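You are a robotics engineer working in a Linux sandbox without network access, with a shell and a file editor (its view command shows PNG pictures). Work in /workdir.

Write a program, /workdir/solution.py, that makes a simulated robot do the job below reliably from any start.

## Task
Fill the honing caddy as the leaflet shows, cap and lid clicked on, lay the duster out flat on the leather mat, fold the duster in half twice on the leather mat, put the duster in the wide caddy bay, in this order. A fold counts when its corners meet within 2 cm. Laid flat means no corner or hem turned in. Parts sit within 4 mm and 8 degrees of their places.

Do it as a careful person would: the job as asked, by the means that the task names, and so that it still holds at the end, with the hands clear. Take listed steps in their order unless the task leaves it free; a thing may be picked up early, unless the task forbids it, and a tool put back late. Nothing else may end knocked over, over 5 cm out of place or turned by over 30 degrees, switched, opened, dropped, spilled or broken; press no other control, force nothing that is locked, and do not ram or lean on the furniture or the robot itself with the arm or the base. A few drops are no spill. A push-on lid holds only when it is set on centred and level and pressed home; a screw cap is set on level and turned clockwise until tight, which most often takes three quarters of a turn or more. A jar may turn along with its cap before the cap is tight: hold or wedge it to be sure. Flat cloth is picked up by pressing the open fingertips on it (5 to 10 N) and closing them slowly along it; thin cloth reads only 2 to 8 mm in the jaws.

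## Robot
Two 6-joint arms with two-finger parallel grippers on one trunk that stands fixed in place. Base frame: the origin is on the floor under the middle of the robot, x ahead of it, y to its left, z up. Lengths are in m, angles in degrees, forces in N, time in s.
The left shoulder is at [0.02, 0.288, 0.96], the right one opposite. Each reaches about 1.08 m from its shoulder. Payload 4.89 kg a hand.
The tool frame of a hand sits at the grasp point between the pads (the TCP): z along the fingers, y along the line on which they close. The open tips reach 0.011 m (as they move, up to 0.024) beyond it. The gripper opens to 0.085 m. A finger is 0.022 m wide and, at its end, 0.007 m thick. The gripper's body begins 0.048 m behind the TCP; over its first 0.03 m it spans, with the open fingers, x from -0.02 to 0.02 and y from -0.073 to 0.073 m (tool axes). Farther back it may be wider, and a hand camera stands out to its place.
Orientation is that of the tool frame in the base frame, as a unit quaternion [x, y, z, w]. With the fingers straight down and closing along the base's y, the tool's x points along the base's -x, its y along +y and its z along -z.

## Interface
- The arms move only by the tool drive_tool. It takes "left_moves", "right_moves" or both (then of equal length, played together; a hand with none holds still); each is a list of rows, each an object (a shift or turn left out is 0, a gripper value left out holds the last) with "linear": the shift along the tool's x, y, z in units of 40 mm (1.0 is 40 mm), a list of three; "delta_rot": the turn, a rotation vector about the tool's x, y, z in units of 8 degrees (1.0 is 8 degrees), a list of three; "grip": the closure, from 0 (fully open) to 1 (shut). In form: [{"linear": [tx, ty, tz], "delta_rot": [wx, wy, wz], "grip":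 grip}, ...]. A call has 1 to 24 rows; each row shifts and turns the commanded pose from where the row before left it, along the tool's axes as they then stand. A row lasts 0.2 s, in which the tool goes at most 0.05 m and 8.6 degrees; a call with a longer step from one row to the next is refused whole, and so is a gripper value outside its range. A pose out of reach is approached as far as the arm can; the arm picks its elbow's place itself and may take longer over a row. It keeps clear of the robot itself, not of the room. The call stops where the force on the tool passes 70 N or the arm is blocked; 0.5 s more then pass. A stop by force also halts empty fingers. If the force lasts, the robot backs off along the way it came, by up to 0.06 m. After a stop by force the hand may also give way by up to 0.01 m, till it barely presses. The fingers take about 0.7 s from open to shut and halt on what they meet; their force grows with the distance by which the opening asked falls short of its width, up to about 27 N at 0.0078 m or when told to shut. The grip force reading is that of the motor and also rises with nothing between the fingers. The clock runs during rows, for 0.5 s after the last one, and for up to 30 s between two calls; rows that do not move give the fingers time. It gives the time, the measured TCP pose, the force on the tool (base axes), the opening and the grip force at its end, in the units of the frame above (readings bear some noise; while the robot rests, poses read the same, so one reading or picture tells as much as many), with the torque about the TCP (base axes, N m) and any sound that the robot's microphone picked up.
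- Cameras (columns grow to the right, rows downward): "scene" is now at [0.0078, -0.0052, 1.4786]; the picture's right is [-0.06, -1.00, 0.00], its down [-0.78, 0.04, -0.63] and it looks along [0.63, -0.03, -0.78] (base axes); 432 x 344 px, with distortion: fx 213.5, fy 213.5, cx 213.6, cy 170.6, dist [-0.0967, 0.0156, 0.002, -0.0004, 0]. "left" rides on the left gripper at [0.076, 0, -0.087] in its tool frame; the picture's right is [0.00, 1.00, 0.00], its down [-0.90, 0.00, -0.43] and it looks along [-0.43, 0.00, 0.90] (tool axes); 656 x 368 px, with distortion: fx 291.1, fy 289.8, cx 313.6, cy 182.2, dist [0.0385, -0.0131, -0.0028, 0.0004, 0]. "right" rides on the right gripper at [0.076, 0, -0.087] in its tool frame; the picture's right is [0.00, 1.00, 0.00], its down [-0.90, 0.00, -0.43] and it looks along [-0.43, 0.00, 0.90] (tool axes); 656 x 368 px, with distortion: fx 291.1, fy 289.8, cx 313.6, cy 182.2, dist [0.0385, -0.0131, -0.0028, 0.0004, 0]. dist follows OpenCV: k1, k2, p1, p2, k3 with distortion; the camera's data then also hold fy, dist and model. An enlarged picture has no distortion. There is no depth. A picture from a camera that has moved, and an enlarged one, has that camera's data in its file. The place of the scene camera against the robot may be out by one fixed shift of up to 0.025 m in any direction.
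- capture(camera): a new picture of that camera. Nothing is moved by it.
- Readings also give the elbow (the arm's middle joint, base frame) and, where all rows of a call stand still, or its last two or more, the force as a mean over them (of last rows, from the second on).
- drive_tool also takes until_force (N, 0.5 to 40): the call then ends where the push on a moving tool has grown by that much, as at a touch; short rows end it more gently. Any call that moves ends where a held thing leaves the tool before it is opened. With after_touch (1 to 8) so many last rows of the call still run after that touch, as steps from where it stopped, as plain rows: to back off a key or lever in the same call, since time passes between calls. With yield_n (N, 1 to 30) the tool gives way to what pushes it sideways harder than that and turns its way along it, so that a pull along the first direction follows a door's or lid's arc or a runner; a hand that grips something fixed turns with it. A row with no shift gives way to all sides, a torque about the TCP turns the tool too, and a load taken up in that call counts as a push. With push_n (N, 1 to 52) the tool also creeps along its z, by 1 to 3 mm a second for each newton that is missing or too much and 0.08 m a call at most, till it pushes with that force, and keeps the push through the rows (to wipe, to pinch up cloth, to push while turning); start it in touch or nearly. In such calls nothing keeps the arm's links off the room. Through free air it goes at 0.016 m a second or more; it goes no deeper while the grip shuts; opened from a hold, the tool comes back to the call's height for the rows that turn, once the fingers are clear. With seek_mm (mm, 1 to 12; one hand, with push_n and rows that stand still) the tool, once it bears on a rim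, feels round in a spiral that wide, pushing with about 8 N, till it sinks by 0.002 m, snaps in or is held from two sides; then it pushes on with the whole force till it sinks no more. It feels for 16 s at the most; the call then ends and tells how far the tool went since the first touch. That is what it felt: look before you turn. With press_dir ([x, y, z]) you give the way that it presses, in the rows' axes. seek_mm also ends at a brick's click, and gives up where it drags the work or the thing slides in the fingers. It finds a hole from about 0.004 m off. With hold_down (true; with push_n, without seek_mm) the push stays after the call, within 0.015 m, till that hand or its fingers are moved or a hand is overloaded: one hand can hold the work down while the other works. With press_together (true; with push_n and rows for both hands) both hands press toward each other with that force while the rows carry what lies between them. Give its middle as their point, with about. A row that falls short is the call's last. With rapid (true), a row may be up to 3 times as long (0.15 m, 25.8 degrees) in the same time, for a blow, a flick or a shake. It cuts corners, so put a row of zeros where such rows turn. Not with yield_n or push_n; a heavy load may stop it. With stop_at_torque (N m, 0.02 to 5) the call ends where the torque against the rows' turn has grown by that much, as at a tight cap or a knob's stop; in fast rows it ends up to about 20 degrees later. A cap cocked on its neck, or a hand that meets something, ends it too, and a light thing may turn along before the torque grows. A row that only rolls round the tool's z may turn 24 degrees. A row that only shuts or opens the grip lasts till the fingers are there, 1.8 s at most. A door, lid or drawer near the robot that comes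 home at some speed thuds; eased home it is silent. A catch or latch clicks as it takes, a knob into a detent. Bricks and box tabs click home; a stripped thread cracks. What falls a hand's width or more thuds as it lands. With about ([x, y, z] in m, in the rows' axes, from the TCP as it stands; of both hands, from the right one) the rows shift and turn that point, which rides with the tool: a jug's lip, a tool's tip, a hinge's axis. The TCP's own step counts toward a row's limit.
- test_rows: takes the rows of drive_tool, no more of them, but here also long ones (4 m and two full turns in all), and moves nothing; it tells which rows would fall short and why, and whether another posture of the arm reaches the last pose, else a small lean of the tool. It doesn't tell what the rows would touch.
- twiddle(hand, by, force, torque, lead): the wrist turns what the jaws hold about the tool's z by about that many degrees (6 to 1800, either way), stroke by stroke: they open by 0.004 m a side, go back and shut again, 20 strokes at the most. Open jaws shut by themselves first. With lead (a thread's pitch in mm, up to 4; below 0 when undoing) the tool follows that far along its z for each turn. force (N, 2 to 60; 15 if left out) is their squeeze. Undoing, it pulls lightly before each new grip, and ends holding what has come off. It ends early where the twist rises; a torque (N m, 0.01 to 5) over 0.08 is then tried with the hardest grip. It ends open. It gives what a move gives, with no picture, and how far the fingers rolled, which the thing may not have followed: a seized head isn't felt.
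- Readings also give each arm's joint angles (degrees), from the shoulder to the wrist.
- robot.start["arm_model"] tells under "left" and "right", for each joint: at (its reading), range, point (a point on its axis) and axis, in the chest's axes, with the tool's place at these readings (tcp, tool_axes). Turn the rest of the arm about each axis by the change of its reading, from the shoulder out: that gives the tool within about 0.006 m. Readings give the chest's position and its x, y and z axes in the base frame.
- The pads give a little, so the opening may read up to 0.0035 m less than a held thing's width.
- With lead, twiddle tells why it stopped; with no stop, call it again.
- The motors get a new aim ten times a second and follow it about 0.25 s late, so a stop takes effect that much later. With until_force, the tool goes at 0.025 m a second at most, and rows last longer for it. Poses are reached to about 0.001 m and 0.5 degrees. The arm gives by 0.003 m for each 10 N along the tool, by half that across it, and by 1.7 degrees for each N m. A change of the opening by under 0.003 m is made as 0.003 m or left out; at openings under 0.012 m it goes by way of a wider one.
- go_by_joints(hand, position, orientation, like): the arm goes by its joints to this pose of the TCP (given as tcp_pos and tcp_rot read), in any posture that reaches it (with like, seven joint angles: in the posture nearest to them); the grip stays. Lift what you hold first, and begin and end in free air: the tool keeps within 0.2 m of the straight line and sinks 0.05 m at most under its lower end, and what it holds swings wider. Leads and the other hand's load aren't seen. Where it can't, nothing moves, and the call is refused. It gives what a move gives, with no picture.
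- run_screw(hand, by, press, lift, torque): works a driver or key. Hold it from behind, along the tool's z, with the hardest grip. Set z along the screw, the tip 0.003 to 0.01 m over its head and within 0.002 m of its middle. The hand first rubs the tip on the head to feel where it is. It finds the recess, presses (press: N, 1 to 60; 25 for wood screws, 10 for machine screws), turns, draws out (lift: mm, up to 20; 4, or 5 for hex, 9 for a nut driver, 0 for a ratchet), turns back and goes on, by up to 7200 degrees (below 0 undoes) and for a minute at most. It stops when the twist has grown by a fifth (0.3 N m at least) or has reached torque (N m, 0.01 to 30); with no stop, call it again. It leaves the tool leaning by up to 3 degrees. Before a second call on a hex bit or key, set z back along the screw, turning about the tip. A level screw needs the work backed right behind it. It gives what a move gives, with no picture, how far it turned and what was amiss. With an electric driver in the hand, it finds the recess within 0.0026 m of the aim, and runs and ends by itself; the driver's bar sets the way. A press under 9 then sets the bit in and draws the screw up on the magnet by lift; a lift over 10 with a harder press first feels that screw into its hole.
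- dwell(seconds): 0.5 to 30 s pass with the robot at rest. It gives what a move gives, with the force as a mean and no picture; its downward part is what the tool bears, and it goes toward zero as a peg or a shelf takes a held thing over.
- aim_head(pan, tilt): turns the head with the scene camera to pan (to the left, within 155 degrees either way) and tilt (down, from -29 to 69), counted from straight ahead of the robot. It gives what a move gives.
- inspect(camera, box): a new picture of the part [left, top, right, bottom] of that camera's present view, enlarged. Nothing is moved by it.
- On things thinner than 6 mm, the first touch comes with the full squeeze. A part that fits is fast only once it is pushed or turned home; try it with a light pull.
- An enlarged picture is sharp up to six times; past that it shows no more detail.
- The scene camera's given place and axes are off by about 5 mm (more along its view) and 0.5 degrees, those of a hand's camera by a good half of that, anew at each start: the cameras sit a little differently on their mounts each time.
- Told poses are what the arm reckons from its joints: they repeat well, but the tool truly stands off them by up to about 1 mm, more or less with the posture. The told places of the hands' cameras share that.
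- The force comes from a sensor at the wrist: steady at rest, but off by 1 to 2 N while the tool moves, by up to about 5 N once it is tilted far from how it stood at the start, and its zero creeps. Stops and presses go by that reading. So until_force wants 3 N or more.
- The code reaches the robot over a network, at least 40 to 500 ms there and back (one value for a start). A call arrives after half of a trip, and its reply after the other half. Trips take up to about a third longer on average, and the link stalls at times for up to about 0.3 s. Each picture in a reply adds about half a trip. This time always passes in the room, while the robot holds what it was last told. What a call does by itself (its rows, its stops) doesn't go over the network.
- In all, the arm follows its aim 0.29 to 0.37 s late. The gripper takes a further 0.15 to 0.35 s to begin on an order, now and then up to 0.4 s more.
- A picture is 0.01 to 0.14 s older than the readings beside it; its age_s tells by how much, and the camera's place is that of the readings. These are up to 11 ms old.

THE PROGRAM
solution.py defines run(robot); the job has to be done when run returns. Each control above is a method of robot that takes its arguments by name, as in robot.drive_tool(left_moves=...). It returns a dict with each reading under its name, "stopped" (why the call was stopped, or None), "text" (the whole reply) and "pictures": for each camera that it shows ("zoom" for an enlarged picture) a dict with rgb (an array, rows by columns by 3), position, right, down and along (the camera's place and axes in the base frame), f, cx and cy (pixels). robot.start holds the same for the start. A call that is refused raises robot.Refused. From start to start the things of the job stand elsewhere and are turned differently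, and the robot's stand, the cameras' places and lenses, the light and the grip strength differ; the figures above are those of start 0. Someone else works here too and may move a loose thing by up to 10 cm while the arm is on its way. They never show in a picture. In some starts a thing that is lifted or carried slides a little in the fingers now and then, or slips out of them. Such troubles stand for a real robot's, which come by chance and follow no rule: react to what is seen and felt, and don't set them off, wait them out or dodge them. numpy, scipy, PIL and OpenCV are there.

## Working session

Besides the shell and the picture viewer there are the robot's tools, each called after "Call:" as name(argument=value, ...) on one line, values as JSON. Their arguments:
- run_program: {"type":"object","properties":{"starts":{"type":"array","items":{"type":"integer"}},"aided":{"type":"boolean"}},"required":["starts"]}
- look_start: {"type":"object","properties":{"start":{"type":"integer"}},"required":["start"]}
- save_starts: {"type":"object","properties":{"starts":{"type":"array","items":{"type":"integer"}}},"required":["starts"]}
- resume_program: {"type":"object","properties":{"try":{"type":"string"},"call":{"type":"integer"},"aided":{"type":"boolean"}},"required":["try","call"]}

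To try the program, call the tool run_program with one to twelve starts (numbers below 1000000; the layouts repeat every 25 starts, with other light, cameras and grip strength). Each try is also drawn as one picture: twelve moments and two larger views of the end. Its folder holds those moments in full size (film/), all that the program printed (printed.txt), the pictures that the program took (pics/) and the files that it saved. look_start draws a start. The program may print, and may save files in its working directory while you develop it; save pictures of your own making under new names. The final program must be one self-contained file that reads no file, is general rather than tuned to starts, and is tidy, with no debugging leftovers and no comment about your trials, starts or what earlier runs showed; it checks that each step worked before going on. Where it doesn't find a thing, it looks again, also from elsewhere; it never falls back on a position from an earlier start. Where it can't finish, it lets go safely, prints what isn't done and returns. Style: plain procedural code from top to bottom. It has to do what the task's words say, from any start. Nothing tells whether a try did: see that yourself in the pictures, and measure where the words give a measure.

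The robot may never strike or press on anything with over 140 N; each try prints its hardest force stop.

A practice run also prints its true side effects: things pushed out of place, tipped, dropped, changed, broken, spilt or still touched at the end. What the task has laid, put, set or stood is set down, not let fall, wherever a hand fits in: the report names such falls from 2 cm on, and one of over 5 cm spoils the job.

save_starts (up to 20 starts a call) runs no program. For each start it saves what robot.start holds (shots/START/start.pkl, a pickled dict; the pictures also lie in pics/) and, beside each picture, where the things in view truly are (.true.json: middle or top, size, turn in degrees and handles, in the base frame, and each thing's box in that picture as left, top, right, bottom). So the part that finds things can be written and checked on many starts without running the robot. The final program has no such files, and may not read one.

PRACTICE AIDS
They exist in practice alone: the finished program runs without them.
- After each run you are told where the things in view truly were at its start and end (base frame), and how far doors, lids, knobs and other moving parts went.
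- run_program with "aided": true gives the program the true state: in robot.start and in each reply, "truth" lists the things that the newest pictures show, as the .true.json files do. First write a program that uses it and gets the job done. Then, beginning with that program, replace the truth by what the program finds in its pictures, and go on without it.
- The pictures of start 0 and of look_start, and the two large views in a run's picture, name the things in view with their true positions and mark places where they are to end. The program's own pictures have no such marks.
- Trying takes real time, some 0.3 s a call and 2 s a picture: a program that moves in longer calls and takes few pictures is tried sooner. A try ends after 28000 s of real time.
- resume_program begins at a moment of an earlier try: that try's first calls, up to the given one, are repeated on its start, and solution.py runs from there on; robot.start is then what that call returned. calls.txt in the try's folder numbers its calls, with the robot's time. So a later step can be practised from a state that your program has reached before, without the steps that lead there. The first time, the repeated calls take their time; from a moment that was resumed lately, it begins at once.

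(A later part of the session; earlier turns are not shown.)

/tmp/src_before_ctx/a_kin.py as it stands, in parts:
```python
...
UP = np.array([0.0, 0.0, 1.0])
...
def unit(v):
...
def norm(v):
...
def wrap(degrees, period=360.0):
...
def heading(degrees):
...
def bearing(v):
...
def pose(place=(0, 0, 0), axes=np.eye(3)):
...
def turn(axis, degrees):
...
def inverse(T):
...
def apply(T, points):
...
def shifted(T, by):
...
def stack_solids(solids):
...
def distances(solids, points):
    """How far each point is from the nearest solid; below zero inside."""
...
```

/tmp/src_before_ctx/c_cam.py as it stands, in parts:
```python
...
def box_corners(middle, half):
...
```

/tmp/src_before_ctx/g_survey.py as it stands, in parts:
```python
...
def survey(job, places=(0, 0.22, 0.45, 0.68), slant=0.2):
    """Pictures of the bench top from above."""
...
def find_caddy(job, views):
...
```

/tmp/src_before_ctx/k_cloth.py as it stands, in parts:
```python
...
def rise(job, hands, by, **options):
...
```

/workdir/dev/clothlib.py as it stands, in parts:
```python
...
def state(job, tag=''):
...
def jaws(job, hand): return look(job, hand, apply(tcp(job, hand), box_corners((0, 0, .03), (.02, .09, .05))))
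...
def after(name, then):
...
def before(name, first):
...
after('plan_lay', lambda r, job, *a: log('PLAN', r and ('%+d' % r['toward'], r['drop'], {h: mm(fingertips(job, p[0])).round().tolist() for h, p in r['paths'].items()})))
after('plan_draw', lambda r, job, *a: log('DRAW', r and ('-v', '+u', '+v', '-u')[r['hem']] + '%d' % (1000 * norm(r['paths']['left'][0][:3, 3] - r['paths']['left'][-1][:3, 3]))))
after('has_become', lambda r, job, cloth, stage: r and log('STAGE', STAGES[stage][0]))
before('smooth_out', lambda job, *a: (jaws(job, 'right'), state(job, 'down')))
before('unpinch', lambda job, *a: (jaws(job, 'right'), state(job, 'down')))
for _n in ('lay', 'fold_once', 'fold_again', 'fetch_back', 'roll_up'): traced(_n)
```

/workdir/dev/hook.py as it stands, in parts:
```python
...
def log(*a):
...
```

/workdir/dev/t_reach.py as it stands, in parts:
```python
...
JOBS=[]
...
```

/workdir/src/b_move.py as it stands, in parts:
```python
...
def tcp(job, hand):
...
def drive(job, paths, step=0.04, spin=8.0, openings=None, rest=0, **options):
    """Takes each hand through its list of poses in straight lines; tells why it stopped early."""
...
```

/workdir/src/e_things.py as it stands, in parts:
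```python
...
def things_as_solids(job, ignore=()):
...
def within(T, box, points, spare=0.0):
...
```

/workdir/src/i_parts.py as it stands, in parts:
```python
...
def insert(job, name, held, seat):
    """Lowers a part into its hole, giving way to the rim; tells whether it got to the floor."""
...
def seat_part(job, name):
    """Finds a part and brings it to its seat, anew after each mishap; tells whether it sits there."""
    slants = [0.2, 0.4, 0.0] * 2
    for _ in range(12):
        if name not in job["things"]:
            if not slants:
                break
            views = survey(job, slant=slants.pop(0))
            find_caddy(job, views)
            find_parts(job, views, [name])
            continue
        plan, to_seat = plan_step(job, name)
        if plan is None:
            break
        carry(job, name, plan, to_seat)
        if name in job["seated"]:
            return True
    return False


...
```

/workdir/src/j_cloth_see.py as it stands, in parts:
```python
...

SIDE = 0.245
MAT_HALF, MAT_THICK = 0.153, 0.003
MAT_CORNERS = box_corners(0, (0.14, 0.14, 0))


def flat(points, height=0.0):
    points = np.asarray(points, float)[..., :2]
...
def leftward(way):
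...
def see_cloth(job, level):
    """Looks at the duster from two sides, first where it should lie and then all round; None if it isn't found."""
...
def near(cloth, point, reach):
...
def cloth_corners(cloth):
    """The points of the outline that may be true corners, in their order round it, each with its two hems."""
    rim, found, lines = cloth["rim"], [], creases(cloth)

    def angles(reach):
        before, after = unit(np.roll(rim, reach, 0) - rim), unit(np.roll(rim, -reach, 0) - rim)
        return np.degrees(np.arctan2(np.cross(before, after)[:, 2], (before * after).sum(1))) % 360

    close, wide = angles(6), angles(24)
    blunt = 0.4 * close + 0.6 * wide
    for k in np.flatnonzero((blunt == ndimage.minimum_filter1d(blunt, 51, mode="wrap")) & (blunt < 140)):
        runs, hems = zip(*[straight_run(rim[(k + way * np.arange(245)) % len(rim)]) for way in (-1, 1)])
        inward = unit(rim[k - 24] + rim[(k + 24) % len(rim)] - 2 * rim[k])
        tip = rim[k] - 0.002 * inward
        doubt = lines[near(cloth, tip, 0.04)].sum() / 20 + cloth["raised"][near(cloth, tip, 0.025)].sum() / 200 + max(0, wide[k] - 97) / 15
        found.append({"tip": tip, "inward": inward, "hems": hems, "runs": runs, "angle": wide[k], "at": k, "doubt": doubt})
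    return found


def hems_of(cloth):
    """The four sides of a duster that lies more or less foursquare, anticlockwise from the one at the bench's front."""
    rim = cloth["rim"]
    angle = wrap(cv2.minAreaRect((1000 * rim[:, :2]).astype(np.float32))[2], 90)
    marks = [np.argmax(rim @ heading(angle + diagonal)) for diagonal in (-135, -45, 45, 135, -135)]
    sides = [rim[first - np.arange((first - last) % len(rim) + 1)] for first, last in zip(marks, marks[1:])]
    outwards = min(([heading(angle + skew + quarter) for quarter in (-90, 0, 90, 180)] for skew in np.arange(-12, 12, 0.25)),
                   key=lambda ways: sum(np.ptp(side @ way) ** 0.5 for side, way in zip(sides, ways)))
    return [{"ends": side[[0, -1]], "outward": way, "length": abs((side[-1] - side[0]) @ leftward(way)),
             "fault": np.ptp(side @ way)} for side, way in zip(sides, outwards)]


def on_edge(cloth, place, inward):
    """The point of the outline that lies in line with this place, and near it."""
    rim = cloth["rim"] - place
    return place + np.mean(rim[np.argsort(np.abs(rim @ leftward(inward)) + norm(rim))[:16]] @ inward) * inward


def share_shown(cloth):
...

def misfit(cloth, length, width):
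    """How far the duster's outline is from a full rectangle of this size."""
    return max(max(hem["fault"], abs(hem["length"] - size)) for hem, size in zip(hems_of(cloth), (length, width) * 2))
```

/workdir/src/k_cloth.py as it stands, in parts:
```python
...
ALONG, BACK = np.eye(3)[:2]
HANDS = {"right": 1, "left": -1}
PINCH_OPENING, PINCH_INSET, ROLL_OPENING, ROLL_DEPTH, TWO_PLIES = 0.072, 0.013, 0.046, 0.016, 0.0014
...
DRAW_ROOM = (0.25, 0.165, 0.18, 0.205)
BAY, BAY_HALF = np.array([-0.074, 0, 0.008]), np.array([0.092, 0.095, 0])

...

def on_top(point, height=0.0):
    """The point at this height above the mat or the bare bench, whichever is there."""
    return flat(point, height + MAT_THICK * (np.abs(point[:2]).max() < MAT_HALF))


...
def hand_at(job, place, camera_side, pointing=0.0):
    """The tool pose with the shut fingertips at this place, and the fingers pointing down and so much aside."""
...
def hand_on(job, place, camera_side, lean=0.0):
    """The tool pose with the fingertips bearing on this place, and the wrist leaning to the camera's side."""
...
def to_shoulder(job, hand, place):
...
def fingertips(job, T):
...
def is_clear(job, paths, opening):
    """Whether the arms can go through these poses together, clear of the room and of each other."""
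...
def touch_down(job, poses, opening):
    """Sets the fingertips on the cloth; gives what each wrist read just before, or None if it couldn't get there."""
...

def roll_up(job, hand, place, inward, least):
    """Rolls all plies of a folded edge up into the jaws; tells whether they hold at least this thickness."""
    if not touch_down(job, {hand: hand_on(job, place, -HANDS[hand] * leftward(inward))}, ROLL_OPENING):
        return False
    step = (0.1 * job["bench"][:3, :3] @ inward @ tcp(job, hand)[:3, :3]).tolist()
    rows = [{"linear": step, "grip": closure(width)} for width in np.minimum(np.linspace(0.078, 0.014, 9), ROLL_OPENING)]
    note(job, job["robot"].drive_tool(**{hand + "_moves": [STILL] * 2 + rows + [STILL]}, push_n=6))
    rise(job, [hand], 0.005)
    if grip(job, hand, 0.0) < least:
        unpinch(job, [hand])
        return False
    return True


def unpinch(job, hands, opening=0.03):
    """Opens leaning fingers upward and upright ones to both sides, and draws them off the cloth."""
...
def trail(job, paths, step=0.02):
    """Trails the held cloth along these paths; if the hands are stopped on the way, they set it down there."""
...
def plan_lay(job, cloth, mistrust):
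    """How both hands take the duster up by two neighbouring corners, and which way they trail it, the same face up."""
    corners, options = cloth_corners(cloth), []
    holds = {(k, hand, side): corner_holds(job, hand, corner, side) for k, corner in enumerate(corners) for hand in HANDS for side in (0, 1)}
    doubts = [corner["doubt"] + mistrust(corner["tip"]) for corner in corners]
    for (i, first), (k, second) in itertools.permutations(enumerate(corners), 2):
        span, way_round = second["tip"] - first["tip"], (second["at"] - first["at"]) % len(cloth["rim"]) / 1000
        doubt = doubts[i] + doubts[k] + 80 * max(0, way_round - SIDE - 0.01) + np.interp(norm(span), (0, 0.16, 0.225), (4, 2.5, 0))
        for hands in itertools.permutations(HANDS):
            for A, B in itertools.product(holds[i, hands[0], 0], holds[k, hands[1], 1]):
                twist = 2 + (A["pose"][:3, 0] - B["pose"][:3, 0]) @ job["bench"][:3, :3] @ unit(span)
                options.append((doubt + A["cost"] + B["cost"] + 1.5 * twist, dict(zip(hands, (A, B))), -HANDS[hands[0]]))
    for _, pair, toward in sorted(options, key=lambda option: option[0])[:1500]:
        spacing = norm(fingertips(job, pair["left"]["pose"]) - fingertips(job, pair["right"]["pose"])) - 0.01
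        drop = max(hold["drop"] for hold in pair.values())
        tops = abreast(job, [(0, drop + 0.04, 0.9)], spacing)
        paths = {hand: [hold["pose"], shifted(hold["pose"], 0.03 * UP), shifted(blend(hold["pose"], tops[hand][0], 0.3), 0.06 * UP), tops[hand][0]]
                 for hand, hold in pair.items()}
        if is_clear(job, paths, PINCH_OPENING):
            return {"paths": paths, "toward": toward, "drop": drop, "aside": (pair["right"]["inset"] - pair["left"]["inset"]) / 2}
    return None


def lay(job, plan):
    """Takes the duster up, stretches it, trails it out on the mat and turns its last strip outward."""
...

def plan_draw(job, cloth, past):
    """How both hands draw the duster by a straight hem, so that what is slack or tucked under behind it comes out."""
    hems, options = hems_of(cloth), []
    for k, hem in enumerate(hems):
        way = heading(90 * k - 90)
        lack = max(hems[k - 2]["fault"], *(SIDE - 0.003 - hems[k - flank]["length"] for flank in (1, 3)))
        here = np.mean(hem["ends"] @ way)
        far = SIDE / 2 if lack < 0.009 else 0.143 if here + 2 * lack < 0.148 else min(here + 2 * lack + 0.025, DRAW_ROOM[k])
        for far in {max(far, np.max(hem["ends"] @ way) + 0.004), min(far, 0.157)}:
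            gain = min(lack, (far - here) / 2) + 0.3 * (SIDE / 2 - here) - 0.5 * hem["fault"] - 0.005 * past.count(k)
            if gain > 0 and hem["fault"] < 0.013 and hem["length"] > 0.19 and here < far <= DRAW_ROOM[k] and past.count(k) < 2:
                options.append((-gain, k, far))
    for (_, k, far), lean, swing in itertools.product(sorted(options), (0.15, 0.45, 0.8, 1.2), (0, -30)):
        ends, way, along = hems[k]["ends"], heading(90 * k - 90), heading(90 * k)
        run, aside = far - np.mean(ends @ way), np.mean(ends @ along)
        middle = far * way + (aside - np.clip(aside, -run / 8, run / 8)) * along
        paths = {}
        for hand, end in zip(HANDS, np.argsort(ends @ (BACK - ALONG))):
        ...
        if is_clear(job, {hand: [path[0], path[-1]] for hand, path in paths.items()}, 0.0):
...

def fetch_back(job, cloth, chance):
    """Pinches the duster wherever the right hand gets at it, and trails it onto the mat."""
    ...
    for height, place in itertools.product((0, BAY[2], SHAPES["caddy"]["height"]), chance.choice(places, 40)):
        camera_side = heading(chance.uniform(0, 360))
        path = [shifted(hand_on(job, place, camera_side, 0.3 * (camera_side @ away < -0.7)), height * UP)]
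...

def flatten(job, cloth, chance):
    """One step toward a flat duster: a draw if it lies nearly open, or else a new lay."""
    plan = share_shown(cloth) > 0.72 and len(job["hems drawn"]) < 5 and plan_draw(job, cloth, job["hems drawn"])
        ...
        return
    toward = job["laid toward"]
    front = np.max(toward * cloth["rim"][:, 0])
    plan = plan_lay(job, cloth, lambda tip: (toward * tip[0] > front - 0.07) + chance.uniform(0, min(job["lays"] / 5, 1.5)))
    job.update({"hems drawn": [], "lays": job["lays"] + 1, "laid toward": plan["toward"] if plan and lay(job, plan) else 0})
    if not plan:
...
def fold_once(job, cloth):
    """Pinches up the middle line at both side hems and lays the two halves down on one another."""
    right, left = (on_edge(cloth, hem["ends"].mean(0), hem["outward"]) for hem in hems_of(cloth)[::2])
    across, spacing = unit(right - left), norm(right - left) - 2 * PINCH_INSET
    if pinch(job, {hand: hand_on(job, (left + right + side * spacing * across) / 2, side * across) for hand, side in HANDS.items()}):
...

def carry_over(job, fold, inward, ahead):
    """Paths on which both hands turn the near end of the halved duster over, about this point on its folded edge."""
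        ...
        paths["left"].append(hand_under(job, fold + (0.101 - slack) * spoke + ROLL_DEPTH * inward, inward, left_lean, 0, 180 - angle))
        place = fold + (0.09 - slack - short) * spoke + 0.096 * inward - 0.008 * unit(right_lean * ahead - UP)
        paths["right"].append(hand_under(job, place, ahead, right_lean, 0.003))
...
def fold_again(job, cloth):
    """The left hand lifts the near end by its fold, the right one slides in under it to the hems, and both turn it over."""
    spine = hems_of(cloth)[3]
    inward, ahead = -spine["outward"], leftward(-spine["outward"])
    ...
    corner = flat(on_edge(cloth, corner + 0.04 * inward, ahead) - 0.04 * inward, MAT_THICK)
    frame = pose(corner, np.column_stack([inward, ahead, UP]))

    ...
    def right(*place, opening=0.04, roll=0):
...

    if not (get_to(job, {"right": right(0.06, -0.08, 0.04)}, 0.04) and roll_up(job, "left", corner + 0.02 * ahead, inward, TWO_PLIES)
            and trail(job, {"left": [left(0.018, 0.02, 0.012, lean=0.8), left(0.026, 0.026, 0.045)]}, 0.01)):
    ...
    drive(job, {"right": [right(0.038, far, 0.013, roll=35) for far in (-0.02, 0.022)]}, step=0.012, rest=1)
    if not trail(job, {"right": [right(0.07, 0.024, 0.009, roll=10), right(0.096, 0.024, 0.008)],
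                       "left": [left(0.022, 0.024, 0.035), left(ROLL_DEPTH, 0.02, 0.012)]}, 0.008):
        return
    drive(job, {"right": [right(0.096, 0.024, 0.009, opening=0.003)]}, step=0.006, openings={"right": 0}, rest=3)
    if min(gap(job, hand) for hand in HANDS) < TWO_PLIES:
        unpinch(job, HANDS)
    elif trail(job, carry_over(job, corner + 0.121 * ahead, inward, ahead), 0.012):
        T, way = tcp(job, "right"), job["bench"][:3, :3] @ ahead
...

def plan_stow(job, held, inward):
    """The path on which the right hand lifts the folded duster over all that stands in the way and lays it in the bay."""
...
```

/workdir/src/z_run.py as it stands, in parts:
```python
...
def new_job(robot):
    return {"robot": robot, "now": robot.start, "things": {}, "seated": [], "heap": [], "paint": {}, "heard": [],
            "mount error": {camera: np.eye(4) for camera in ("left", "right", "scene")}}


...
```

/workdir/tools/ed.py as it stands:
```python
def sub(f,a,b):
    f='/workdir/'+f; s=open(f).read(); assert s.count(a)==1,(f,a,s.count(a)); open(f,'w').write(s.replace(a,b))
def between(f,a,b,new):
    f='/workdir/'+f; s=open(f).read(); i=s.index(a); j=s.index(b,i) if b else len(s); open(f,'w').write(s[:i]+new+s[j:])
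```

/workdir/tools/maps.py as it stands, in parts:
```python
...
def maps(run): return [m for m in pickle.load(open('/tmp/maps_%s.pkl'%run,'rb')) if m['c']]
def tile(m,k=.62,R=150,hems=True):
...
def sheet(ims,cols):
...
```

```bash
cd /workdir && python - <<'E'
import sys; sys.path.insert(0,'tools')
from ed import *
K='src/k_cloth.py'; J='src/j_cloth_see.py'
between(J,'        doubt = lines[near','    return found','''        odds = (lines[near(cloth, tip, 0.04)].sum() / 20 + 1.35 * np.log(10 + cloth["raised"][near(cloth, tip, 0.025)].sum())
                + max(0, wide[k] - 90) / 20 - 12 * norm(tip - rim.mean(0)) - 6)
        found.append({"tip": tip, "inward": inward, "hems": hems, "runs": runs, "angle": wide[k], "at": k, "doubt": np.logaddexp(0, odds)})
''')
between(J,'    outwards = min((','def on_edge','''    trunks = [side[len(side) // 7:len(side) - len(side) // 7] for side in sides]
    skews = [np.clip(wrap(bearing(np.linspace(-1, 1, len(trunk)) @ trunk) - angle - 90 * k), -30, 30) for k, trunk in enumerate(trunks)]
    outwards = np.array([heading(angle + skew + 90 * k - 90) for k, skew in enumerate(skews)])
    fars = np.array([trunk.mean(0) @ way for trunk, way in zip(trunks, outwards)])
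    corners = flat([np.linalg.solve(outwards[[k - 1, k], :2], fars[[k - 1, k]]) for k in (0, 1, 2, 3, 0)], rim[0, 2])
    blunt = norm(corners - rim.mean(0)) - norm(rim[marks] - rim.mean(0))
    return [{"ends": side[[0, -1]], "corners": corners[k:k + 2], "outward": outwards[k], "length": norm(corners[k + 1] - corners[k]),
             "skew": abs(skews[k] - np.median(skews)), "fault": max(np.ptp(side @ outwards[k]), *blunt[k:k + 2])} for k, side in enumerate(sides)]


''')
between(J,'def misfit',None,'''def misfit(cloth, side):
    """How far the duster's outline is from a square with straight sides of this length."""
    return max(max(hem["fault"], abs(hem["length"] - side)) for hem in hems_of(cloth))


def on_mat(cloth):
    return np.abs(cloth["rim"][:, :2]).max() < MAT_HALF


def is_flat(job, cloth):
    """Whether the duster lies on the mat with every hem and corner out, and square enough to be folded."""
    a, b, c, d = (hem["corners"][0] for hem in hems_of(cloth))
    stretches = job["pulls"].count(STRETCH)
    return on_mat(cloth) and misfit(cloth, SIDE) < 0.009 + 0.001 * stretches and abs(norm(a - c) - norm(b - d)) < 0.0065 + 0.002 * stretches


def is_halved(job, cloth):
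    """Whether it lies on the mat in half; a ply that stood out would make it longer or wider than that."""
    near_end, hems, _, _ = hems_of(cloth)
    width, length = (np.ptp(cloth["rim"] @ way) for way in (hems["outward"], leftward(hems["outward"])))
    return (on_mat(cloth) and hems["fault"] < 0.01 and hems["length"] > 0.236 and length < 0.256 and width < 0.132
            and near_end["length"] > 0.106 and share_shown(cloth) > 0.45)


def is_quartered(job, cloth):
    return on_mat(cloth) and misfit(cloth, QUARTER) < 0.013


def is_stowed(job, cloth):
    in_bay = within(job["things"]["caddy"], (BAY - BAY_HALF, BAY + BAY_HALF), apply(job["bench"], cloth["rim"]))
    return in_bay.all() and misfit(cloth, QUARTER) < 0.015
''')
sub(J,'SIDE = 0.245\n','SIDE, QUARTER = 0.245, 0.12\n')
sub(J,'MAT_CORNERS = box_corners(0, (0.14, 0.14, 0))\n','''MAT_CORNERS = box_corners(0, (0.14, 0.14, 0))
BAY, BAY_HALF = np.array([-0.074, 0, 0.008]), np.array([0.092, 0.095, 0])
STRETCH = -1
''')
between(K,'BAY, BAY_HALF','def on_top','\n\n')
between(K,'        span, way_round =','        for hands in itertools.perm','''        span, side = second["tip"] - first["tip"], np.roll(cloth["rim"], -first["at"], 0)[:second["at"] - first["at"]]
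        doubt = (doubts[i] + doubts[k] + 230 * max(0, norm(span) - SIDE - 0.005) + 12 * abs(len(side) / 1000 - SIDE)
                 + 50 * np.max((side - first["tip"]) @ leftward(unit(span))))
''')
sub(K,'options.append((doubt + A','options.append((1.5 * doubt + A')
between(K,'def plan_draw','def fetch_back','''def draws(job, hems):
    """Ways to draw the duster by a straight hem, so that what is slack or tucked under behind it comes out.

    Each is its gain, the hem's number, two points of the hem and where they are to go."""
    for k, hem in enumerate(hems):
        way, along, repeats = heading(90 * k - 90), heading(90 * k), job["pulls"].count(k)
        lack = max(hems[k - 2]["fault"], *(SIDE - hems[k - flank]["length"] for flank in (1, 3)))
        here, aside = hem["ends"].mean(0) @ way, hem["ends"].mean(0) @ along
        wish = SIDE / 2 if lack < 0.009 else 0.14 if here + 2 * lack < 0.145 else min(here + 2 * lack + 0.025, DRAW_ROOM[k])
        shares = np.array([[-1], [1]]) * (0.3 if repeats == 1 and lack < 0.015 else 0.5)
        for far in (wish, min(wish, 0.157)):
            gain = min(lack - 0.005, (far - here) / 2) + 0.3 * (SIDE / 2 - here) - max(0, hem["fault"] - 0.007) - 0.002 * max(0, hem["skew"] - 2)
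            if gain > 0.003 and far > np.max(hem["ends"] @ way) and hem["fault"] < 0.014 and hem["length"] > 0.19 and repeats < 3:
                middle = far * way + (aside - np.clip(aside, (here - far) / 10, (far - here) / 10)) * along
                yield (gain / (1 + repeats), k, hem["ends"].mean(0) + shares * np.diff(hem["ends"], axis=0),
                       middle + shares * min(SIDE + 0.002, norm(hem["ends"][1] - hem["ends"][0]) + 0.015) * along)


def stretches(hems):
    """Ways to pull two corners apart that lie too near to each other, in the same form as the draws."""
    for i, k in itertools.combinations(range(4), 2):
        ends, span = np.array([hems[i]["ends"][0], hems[k]["ends"][0]]), hems[k]["corners"][0] - hems[i]["corners"][0]
        lack = (SIDE + 0.002) * (np.sqrt(2) if k - i == 2 else 1) - norm(span)
        yield lack, STRETCH, ends, ends + np.outer((-1, 1), (lack / 2 + 0.003) * unit(span))


def plan_pull(job, cloth):
    """The most useful stretch or draw that the arms can make: its number, and the paths of both hands."""
    hems, middle = hems_of(cloth), cloth["rim"].mean(0)
    is_open = on_mat(cloth) and max(hem["fault"] for hem in hems) < 0.009 and misfit(cloth, SIDE) < 0.022
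    options = stretches(hems) if is_open and job["pulls"][-2:] != [STRETCH] * 2 else draws(job, hems)
    for (_, number, ends, goals), lean, swing in itertools.product(sorted(options, key=lambda option: -option[0]), (0.15, 0.45, 0.8, 1.2), (0, -30)):
        paths = {}
        for hand, k in zip(HANDS, np.argsort(ends @ (BACK - ALONG / 2))):
            heel, camera_side = 0.008 * unit(flat(goals[k] - ends[k])), turn(UP, swing) @ to_shoulder(job, hand, ends[k])
            places = np.linspace(ends[k], goals[k], int(norm(goals[k] - ends[k]) / 0.008) + 3) + 0.019 * unit(middle - ends[k])
            paths[hand] = [shifted(hand_on(job, place - heel, camera_side, lean), job["bench"][:3, :3] @ heel) for place in places]
        if is_clear(job, {hand: [path[0], path[-1]] for hand, path in paths.items()}, 0.0):
            return number, paths
    return None


def pull(job, paths):
    """Presses the shut fingertips on the cloth and draws it along."""
    if touch_down(job, {hand: path[0] for hand, path in paths.items()}, 0.0):
        sunk = {hand: (tcp(job, hand)[2, 3] - path[0][2, 3] - 0.0005) * UP for hand, path in paths.items()}
        drive(job, {hand: [shifted(T, sunk[hand]) for T in path[1:]] for hand, path in paths.items()}, step=0.012, push_n=6, rest=1)
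        rise(job, paths, 0.06, step=0.02)


''')
between(K,'    """One step toward a flat','    toward = job["laid','''    """One step toward a flat duster: a pull if it lies nearly open, or else a new lay."""
    plan = len(job["pulls"]) < np.interp(share_shown(cloth), (0.7, 0.9, 0.97), (0, 3, 9)) and plan_pull(job, cloth)
    if plan:
        job["pulls"].append(plan[0])
        pull(job, plan[1])
        job["cloth near"] = np.vstack([cloth["rim"], *(fingertips(job, path[-1]) for path in plan[1].values())])
        return
''')
sub(K,'job.update({"hems drawn": [], "lays": job','job.update({"pulls": [], "lays": job')
sub(K,'''    right, left = (on_edge(cloth, hem["ends"].mean(0), hem["outward"]) for hem in hems_of(cloth)[::2])
''','''    right, left = (on_edge(cloth, hem["corners"].mean(0) - spare * ALONG, hem["outward"]) for hem, spare in zip(hems_of(cloth)[::2], (0.002, 0)))
''')
sub(K,'def carry_over(job, fold, inward, ahead):','def carry_over(job, fold, inward, ahead, spacing):')
sub(K,'spoke + 0.096 * inward','spoke + spacing * inward')
between(K,'    spine = hems_of(cloth)[3]','    frame = pose(','''    hems = hems_of(cloth)[1]
    inward, ahead = hems["outward"], leftward(hems["outward"])
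    corner = on_edge(cloth, hems["corners"][0] - 0.118 * inward + 0.022 * ahead, inward)
    corner = flat(corner - 0.022 * ahead, MAT_THICK)
    spacing = max(0.09, (hems["corners"][0] - corner) @ inward - 0.023)
''')
sub(K,'right(0.096, 0.024, 0.008)','right(spacing, 0.024, 0.008)')
sub(K,'right(0.096, 0.024, 0.009,','right(spacing, 0.024, 0.009,')
sub(K,'corner + 0.121 * ahead, inward, ahead)','corner + (hems["length"] / 2 - 0.001) * ahead, inward, ahead, spacing)')
sub(K,'def roll_up(job, hand, place, inward, least):','def roll_up(job, hand, place, inward, run, least):')
sub(K,'step = (0.1 * job["bench"][:3, :3] @ inward @ tcp(job, hand)','step = (run / 9 / 0.04 * job["bench"][:3, :3] @ inward @ tcp(job, hand)')
sub(K,'inward, TWO_PLIES)','inward, 0.036, TWO_PLIES)')
between(K,'def plan_stow',None,'''def plan_stow(job, held, inward, drop, facing):
    """The path on which the right hand lifts the folded duster over all that stands in the way and lays it in the bay."""
    caddy = inverse(job["bench"]) @ job["things"]["caddy"]
    bay, backs = apply(caddy, BAY), [caddy[:3, :3] @ heading(facing + angle) for angle in range(0, 360, 90)]
    way_there, solids = apply(job["bench"], flat(np.linspace(held, bay, 20))), stack_solids(things_as_solids(job, ["caddy"]))
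    top = drop + (0.055 if distances(solids, way_there + 0.085 * UP).min() > 0.08 else 0.14)
    for back, least in itertools.product(sorted(backs, key=lambda back: -back @ inward), (0, 0.2, 0.4, 0.6, 0.8)):
        stops = [(held + far * drop * inward, inward, height, lean) for far, height, lean in ((0, 0.03, 0.2), (0.2, 0.8 * drop, 0.1), (0.3, top, 0))]
        stops += [(bay + far * drop * back, back, height, lean) for far, height, lean in (
            (0.2, top, 0), (0.6, drop + 0.028, 0), (0.4, 0.96 * drop, 0.1), (-0.05, 0.72 * drop, 0.3), (-0.32, 0.42 * drop, 0.45), (-0.39, 0.021, 0.55))]
        path = [hand_at(job, flat(place, height), -leftward(way), max(lean, least) * way) for place, way, height, lean in stops]
        if is_clear(job, {"right": path}, 0.0) and is_clear(job, {"right": [shifted(path[-1], job["bench"][:3, :3] @ flat(-0.025 * back, 0.02))]}, 0.03):
            return path
    return None


BY_CORNER = [True]


def stow(job, cloth):
    """Takes the folded duster by its last fold and lays it in the caddy's wide bay."""
    hems = hems_of(cloth)
    find_caddy(job, survey(job, [apply(inverse(job["bench"]), job["things"]["caddy"][:3, 3])[0]]))
    if BY_CORNER[0]:
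        inward = unit(hems[2]["corners"][0] - hems[0]["corners"][0])
        place, run = hems[0]["ends"][0] + 0.005 * inward, 0.026
        path = plan_stow(job, place + ROLL_DEPTH * inward, inward, 0.145, 45)
    else:
        inward = -hems[0]["outward"]
        place, run = on_edge(cloth, hems[0]["corners"].mean(0), inward), 0.03
        path = plan_stow(job, place + ROLL_DEPTH * inward, inward, 0.102, 0)
    if path and roll_up(job, "right", place, inward, run, TWO_PLIES) and trail(job, {"right": path}, 0.015):
        unpinch(job, ["right"])
        job["cloth near"] = apply(inverse(job["bench"]) @ job["things"]["caddy"], box_corners(BAY, BAY_HALF))


# What the duster is to become, step by step: the move that leads there, the check of it, and the height of its outline then.
STAGES = [("laid flat", flatten, is_flat, 0.003), ("folded once", fold_once, is_halved, 0.005),
          ("folded twice", fold_again, is_quartered, 0.008), ("put in the bay", stow, is_stowed, 0.013)]


def tend_duster(job):
    """Takes the duster through its stages, looking after each move and starting anew after a mishap; gives how many it passed."""
    done = 0
    while job["now"]["time"] < TIME_ALLOWED:
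        cloth = see_cloth(job, STAGES[done][3])
        if cloth is None:
            break
        done = next((stage + 1 for stage in (done, max(done - 1, 0)) if STAGES[stage][2](job, cloth)), 0)
        if done == len(STAGES):
            break
        if done:
            job.update({"pulls": [], "lays": 0, "laid toward": 0})
        STAGES[done][1](job, cloth)
    return done


TIME_ALLOWED = 4500
''')
s=open(K).read().replace('def flatten(job, cloth, chance)','def flatten(job, cloth)').replace('fetch_back(job, cloth, chance)','fetch_back(job, cloth)').replace(' chance.',' job["chance"].').replace('(chance.','(job["chance"].'); open(K,'w').write(s)
sub('src/z_run.py','"heard": [],\n','"heard": [],\n            "pulls": [], "lays": 0, "laid toward": 0, "chance": np.random.default_rng(0),\n')
C='dev/clothlib.py'
between(C,"after('plan_draw'","before('smooth_out'","""after('plan_pull', lambda r, job, *a: log('DRAW', r and ('-v', '+u', '+v', '-u', 'S%d:' % (1000 * norm(r[1]['left'][0][:3, 3] - r[1]['right'][0][:3, 3])))[r[0]] + '%d' % (1000 * norm(r[1]['left'][0][:3, 3] - r[1]['left'][-1][:3, 3]))))
""")
sub(C,"before('smooth_out', lambda job, *a: (jaws(job, 'right'), state(job, 'down')))\n","")
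open(C,'a').write('''def _chk(name, f): return lambda job, cloth: f(job, cloth) and not log('STAGE', name)
STAGES[:] = [(n, globals()[m.__name__], _chk(n, c), h) for n, m, c, h in STAGES]
''')
E
tools/build.sh; cd tools; python - <<'E'
from maps import *
np.set_printoptions(suppress=True,precision=0,linewidth=200)
A=maps('050'); J={'pulls':[]}
for m in A:
    c=m['c']; H=hems_of(c); s=' '.join('%d/%d'%(1000*h['length'],1000*h['fault']) for h in H); o=m['own']; a,b,cc,d=(h['corners'][0] for h in H)
    if m['act'].startswith('fold_o'): print(m['start'],m['n'],is_halved(J,c),1000*np.array([np.ptp(c['rim']@w) for w in (H[1]['outward'],leftward(H[1]['outward']))]),end=' | ')
print()
F=[m for m in A if share_shown(m['c'])>.97]; print(len(F),'flat',sum(is_flat(J,m['c']) for m in F),'open',sum(max(h['fault'] for h in hems_of(m['c']))<.009 for m in F))
E=[]
for m in F:
    H=hems_of(m['c']); o=m['own']; a,b,cc,d=(h['corners'][0] for h in H)
    if max(h['fault'] for h in H)<.009:
        k=[norm(o-p).argmin() for p in (a,b,cc,d)]; o=o[k]; E.append([norm(a-cc)-norm(b-d),norm(o[0]-o[2])-norm(o[1]-o[3]),np.mean([h['length'] for h in H]),norm((o-np.array([a,b,cc,d]))[:,:2]).max()])
E=1000*np.array(E); print(E.T)
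for m in A:
    if m['act'][:6] in('fold_a','stow','stow!'): print(m['start'],m['act'],int(1000*misfit(m['c'],QUARTER)),end=' | ')
exec(open('/workdir/dev/t_reach.py').read().split("if __name")[0])
R=[plan_stow(j,np.array([-.045,.016,0]),heading(45),.145,45) for j in JOBS]; print([r and '%.1f/%d'%(np.tan(np.arccos(-r[2][2,2].clip(-1,1))),bearing(r[-1][:3,2])+45) for r in R])
E
```

```text
62 335 True [127. 255.] | 62 457 False [127. 251.] | 63 611 True [124. 254.] | 64 413 True [127. 249.] | 65 491 True [127. 252.] | 66 357 True [124. 251.] | 67 424 True [126. 253.] | 67 648 True [125. 255.] | 68 310 False [135. 255.] | 68 507 False [140. 260.] | 69 461 True [126. 250.] | 70 546 False [129. 259.] | 72 797 True [127. 253.] | 77 414 False [126. 254.] | 
84 flat 7 open 24
[[ 17.   7.  10.   7.  -2.   4.   3.  -3.  10.   1.  -3.  -5.  -4.  -2.  -2.  -9.  -5.  -3.   3.  -4.  14.  15.  -1.  -1.]
 [ 10.   8.  10.   0.  -6.   8.   3.   0.  14.   8.  -9.  -8.  -5.  -4.   0.  -6.   0.  -0.  -3.   3.  15.  12.   3.   3.]
 [244. 246. 246. 246. 248. 247. 246. 245. 244. 246. 246. 244. 245. 247. 247. 246. 245. 247. 248. 244. 245. 243. 246. 247.]
 [  5.   7.   4.  10.   8.   8.   3.   5.   6.   6.   5.   7.   6.   4.   4.   6.   6.   6.   8.   5.   4.   4.   5.   5.]]
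64 fold_again! 8 | 64 stow! 6 | 65 fold_again 5 | 65 stow 17 | 66 fold_again! 8 | 66 stow 17 | 67 fold_again 6 | 67 stow 24 | 69 fold_again! 14 | 77 fold_again 12 | ['0.0/47', '0.0/44', '0.4/44', '0.2/43', '0.0/47', '0.2/44', '0.2/47', '0.0/44', '0.0/44', '0.2/46', '0.2/41', '0.0/40', '0.0/46', '0.0/44', '0.0/41', '0.0/41', '0.0/44', '0.2/40', '0.0/44', '0.0/49', '0.2/44', '0.2/40', '0.0/46', '0.0/46', '0.2/44']
```

```bash
cd /workdir/tools; python - <<'E'
from maps import *
A=maps('050'); F=[m for m in A if share_shown(m['c'])>.97 and .009<=max(h['fault'] for h in hems_of(m['c']))<.0145]
F.sort(key=lambda m:max(h['fault'] for h in hems_of(m['c']))); print(len(F)); sheet([tile(m,.62,148) for m in F][:24],8)
E
```

```text
35
```

View /workdir/pics/m1.png

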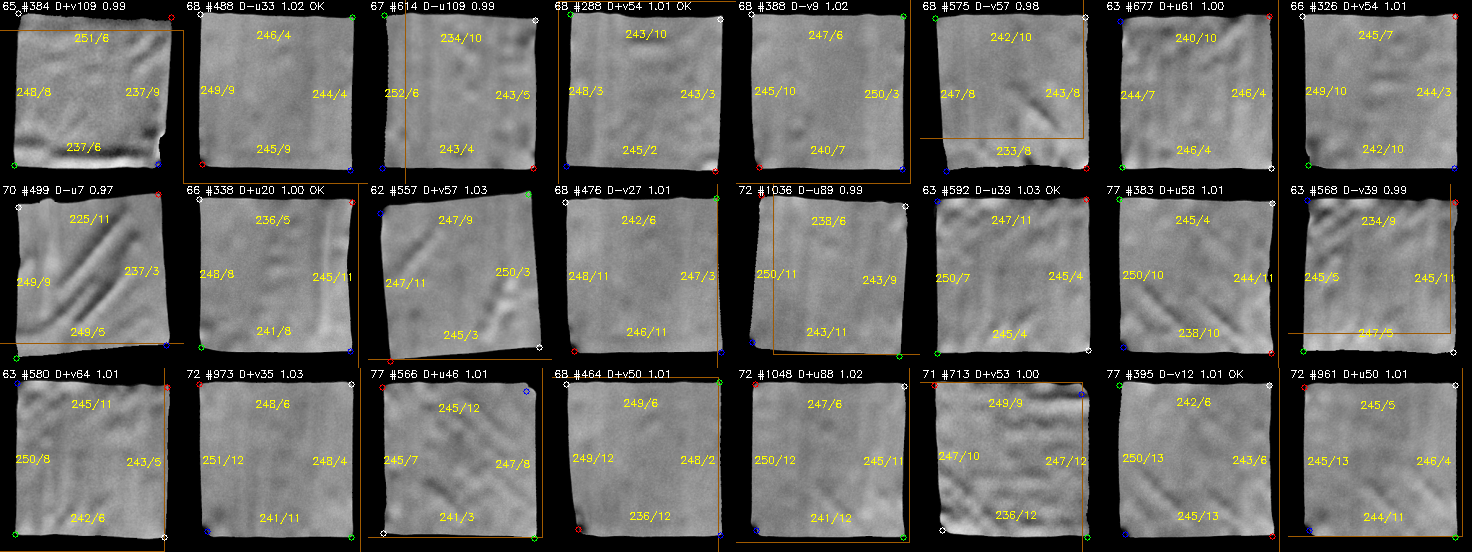

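```bash
cd /workdir && python - <<'E'
import sys; sys.path.insert(0,'tools')
from ed import *
K='src/k_cloth.py'; J='src/j_cloth_see.py'
between(J,'    a, b, c, d = (hem["corners"]','def is_halved','''    a, b, c, d = (hem["ends"][0] for hem in hems_of(cloth))
    shear = abs(norm(a - c) - norm(b - d))
    return on_mat(cloth) and misfit(cloth, SIDE + 0.003) < 0.0115 and shear < 0.0065 + 0.002 * job["pulls"].count(STRETCH)


''')
between(K,'        ends, span = np.array([hems[i]','def plan_pull','''        ends = np.array([hems[i]["ends"][0], hems[k]["ends"][0]])
        lack = (np.sqrt(2) * SIDE if k - i == 2 else SIDE - 0.003) - norm(ends[1] - ends[0])
        yield lack, STRETCH, ends, ends + np.outer((-1, 1), (lack / 2 + 0.004) * unit(ends[1] - ends[0]))


''')
sub(K,'for hem in hems) < 0.009 and misfit','for hem in hems) < 0.0135 and misfit')
E
for s in 65 70 72; do echo "== $s"; awk '/CADDY/{exit} /> seat_part/{n=$0; buf=""; c=0} /swing_caddy|fetch_early|< (take|insert|press_on|set_down|plan_step|find_parts|find_caddy)|!! (travel|.*(thud|left the|block|force))/{buf=buf "|" $0; c++} /< seat_part/{if(c>4)print n buf}' runs/050_start$s/log.txt | sed 's/  */ /g; s/\[[^]]*\] F//g; s/cost//g; s/stopped in row//g; s/(right hand)//g;s/plan_step/ps/g;s/[0-9]*\/b[0-9]*\/r-*[0-9]*//g' | cut -c1-900; done
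```

```text
== 65
#151 > seat_part bottle|#151 < ps True  1.5  ->  |#157 < take ok |#169 < insert False |#177 < insert False |#184 < insert False |#188 < set_down False |#201 < find_caddy True |#201 < find_parts missing [] (3s cpu)|#201 < ps True  4.2  ->  |#203 < take None |#212 < find_caddy True |#212 < find_parts missing [] (3s cpu)|#212 < ps True  4.0  ->  |#218 . 340.9 {} r4 [-0.6 -2.3 -2.2] g33.6 !!  4 : the held thing left the tool|#218 < take None |#227 < find_caddy True |#227 < find_parts missing ['bottle'] (2s cpu)|#236 < find_caddy True |#236 < find_parts missing ['bottle'] (2s cpu)|#245 < find_caddy True |#245 < find_parts missing ['bottle'] (2s cpu)|#254 < find_caddy True |#254 < find_parts missing ['bottle'] (2s cpu)
== 70
#56 > seat_part fine bench stone|#56 < ps True  3.2  ->  |#62 < take ok |#68 < insert False |#75 < insert False |#84 < insert False |#88 < set_down True |#92 < ps True  3.2  ->  |#98 < take ok |#104 < insert True 
#169 > seat_part brush|#169 < ps False  5.9  ->  |#175 < take ok |#180 < set_down True |#184 < ps True  1.7  ->  |#190 < take ok |#197 < insert True 
#257 > seat_part cap|#257 < ps True  1.9  ->  |#263 < take ok |#271 < press_on False |#272 !! travel failed right [ 953.7 -195. 909.8]|#275 < set_down True |#288 < find_caddy True |#288 < find_parts missing [] |#288 < ps True  1.9  ->  |#294 < take ok |#302 < press_on False |#303 !! travel failed right [ 954.8 -196.2 909.6]|#306 < set_down True |#319 < find_caddy True |#319 < find_parts missing [] |#319 < ps True  1.9  ->  |#325 < take ok |#333 < press_on False |#334 !! travel failed right [ 955. -196. 909.7]|#337 < set_down True |#350 < find_caddy True |#350 < find_parts missing [] |#350 < ps True  1.9  ->  |#356 < take ok |#364 < press_on False |#365 !! travel failed right [ 953.3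 -196.3 910.5]|#368 < set_down True |#381 < find_caddy True |#381 < find_parts missing [] |#381 < ps True  1.9  ->  |#387 < take ok |#395 < press_on False |#396 !! travel failed right [ 957.1 -195.6 909.5]|#39
== 72
#95 > seat_part coarse slip stone|#95 < ps True  1.5  ->  |#101 < take ok |#108 < insert False |#113 < insert False |#124 < insert True 
#128 > seat_part brush|#128 < ps False  4.1  ->  |#134 < take ok |#139 < set_down True |#143 < ps True  1.7  ->  |#149 < take ok |#156 < insert True 
#174 > seat_part bottle|#174 < ps True  6.1  ->  |#180 < take ok |#186 < insert False |#193 < insert False |#198 < insert False |#202 < set_down True |#206 < ps True  6.1  ->  |#212 < take ok |#218 < insert True 
#222 > seat_part lid|#222 < ps True  3.4  ->  |#228 < take ok |#231 < find_caddy False |#234 < set_down True |#238 < ps True  3.4  ->  |#244 < take ok |#247 < find_caddy False |#250 < set_down True |#254 < ps True  3.4  ->  |#260 < take ok |#263 < find_caddy False |#266 < set_down True |#270 < ps True  3.4  ->  |#276 < take ok |#279 < find_caddy False |#282 < set_down True |#286 < ps True  3.4  ->  |#292 < take ok |#295 < find_caddy False |#298 < set_down True |#302 < ps True  3.4  ->  |#308 < take ok |#311 < find_caddy False |#314 < set_down True |#318 < ps True  3.4  ->  |#324 < take ok |#327 < find_caddy False |#330 < set_down True |#334 < ps True  3.4  ->  |#340 < take ok |#343 < find_caddy False |#344 . 592.1 {} r15 [ 0.6 1.1 -1.4] g32.9 !!  15 : the held thing left the tool|#346 < set_down False |#355 < find_caddy True |#355 < find_parts missing [] |#355 < ps True  4.2  ->  |#361 <
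#372 > seat_part cap|#372 < ps True  1.9  ->  |#378 < take ok |#386 < press_on False |#393 < press_on False |#402 < press_on False |#406 < set_down True |#410 < ps True  1.9  ->  |#416 < take ok |#422 < press_on False |#429 < press_on False |#438 < press_on False |#442 < set_down True |#446 < ps True  1.9  ->  |#452 < take ok |#460 < press_on False |#468 < press_on False |#477 < press_on False |#481 < set_down True |#485 < ps True  1.9  ->  |#491 < take ok |#499 < press_on False |#508 < press_on False |#517 < press_on False |#521 < set_down True |#525 < ps True  1.9  ->  |#531 < take ok |#539 < press_on False |#548 < press_on False |#555 < press_on False |#559 < set_down True |#563 < ps True  1.9  ->  |#569 < take ok |#577 < press_on False |#584 < press_on False |#591 < press_on False |#595 < set_down True |#599 < ps True  1.9  ->  |#605 < take ok |#613 < press_on False |#620 < press_on 
```

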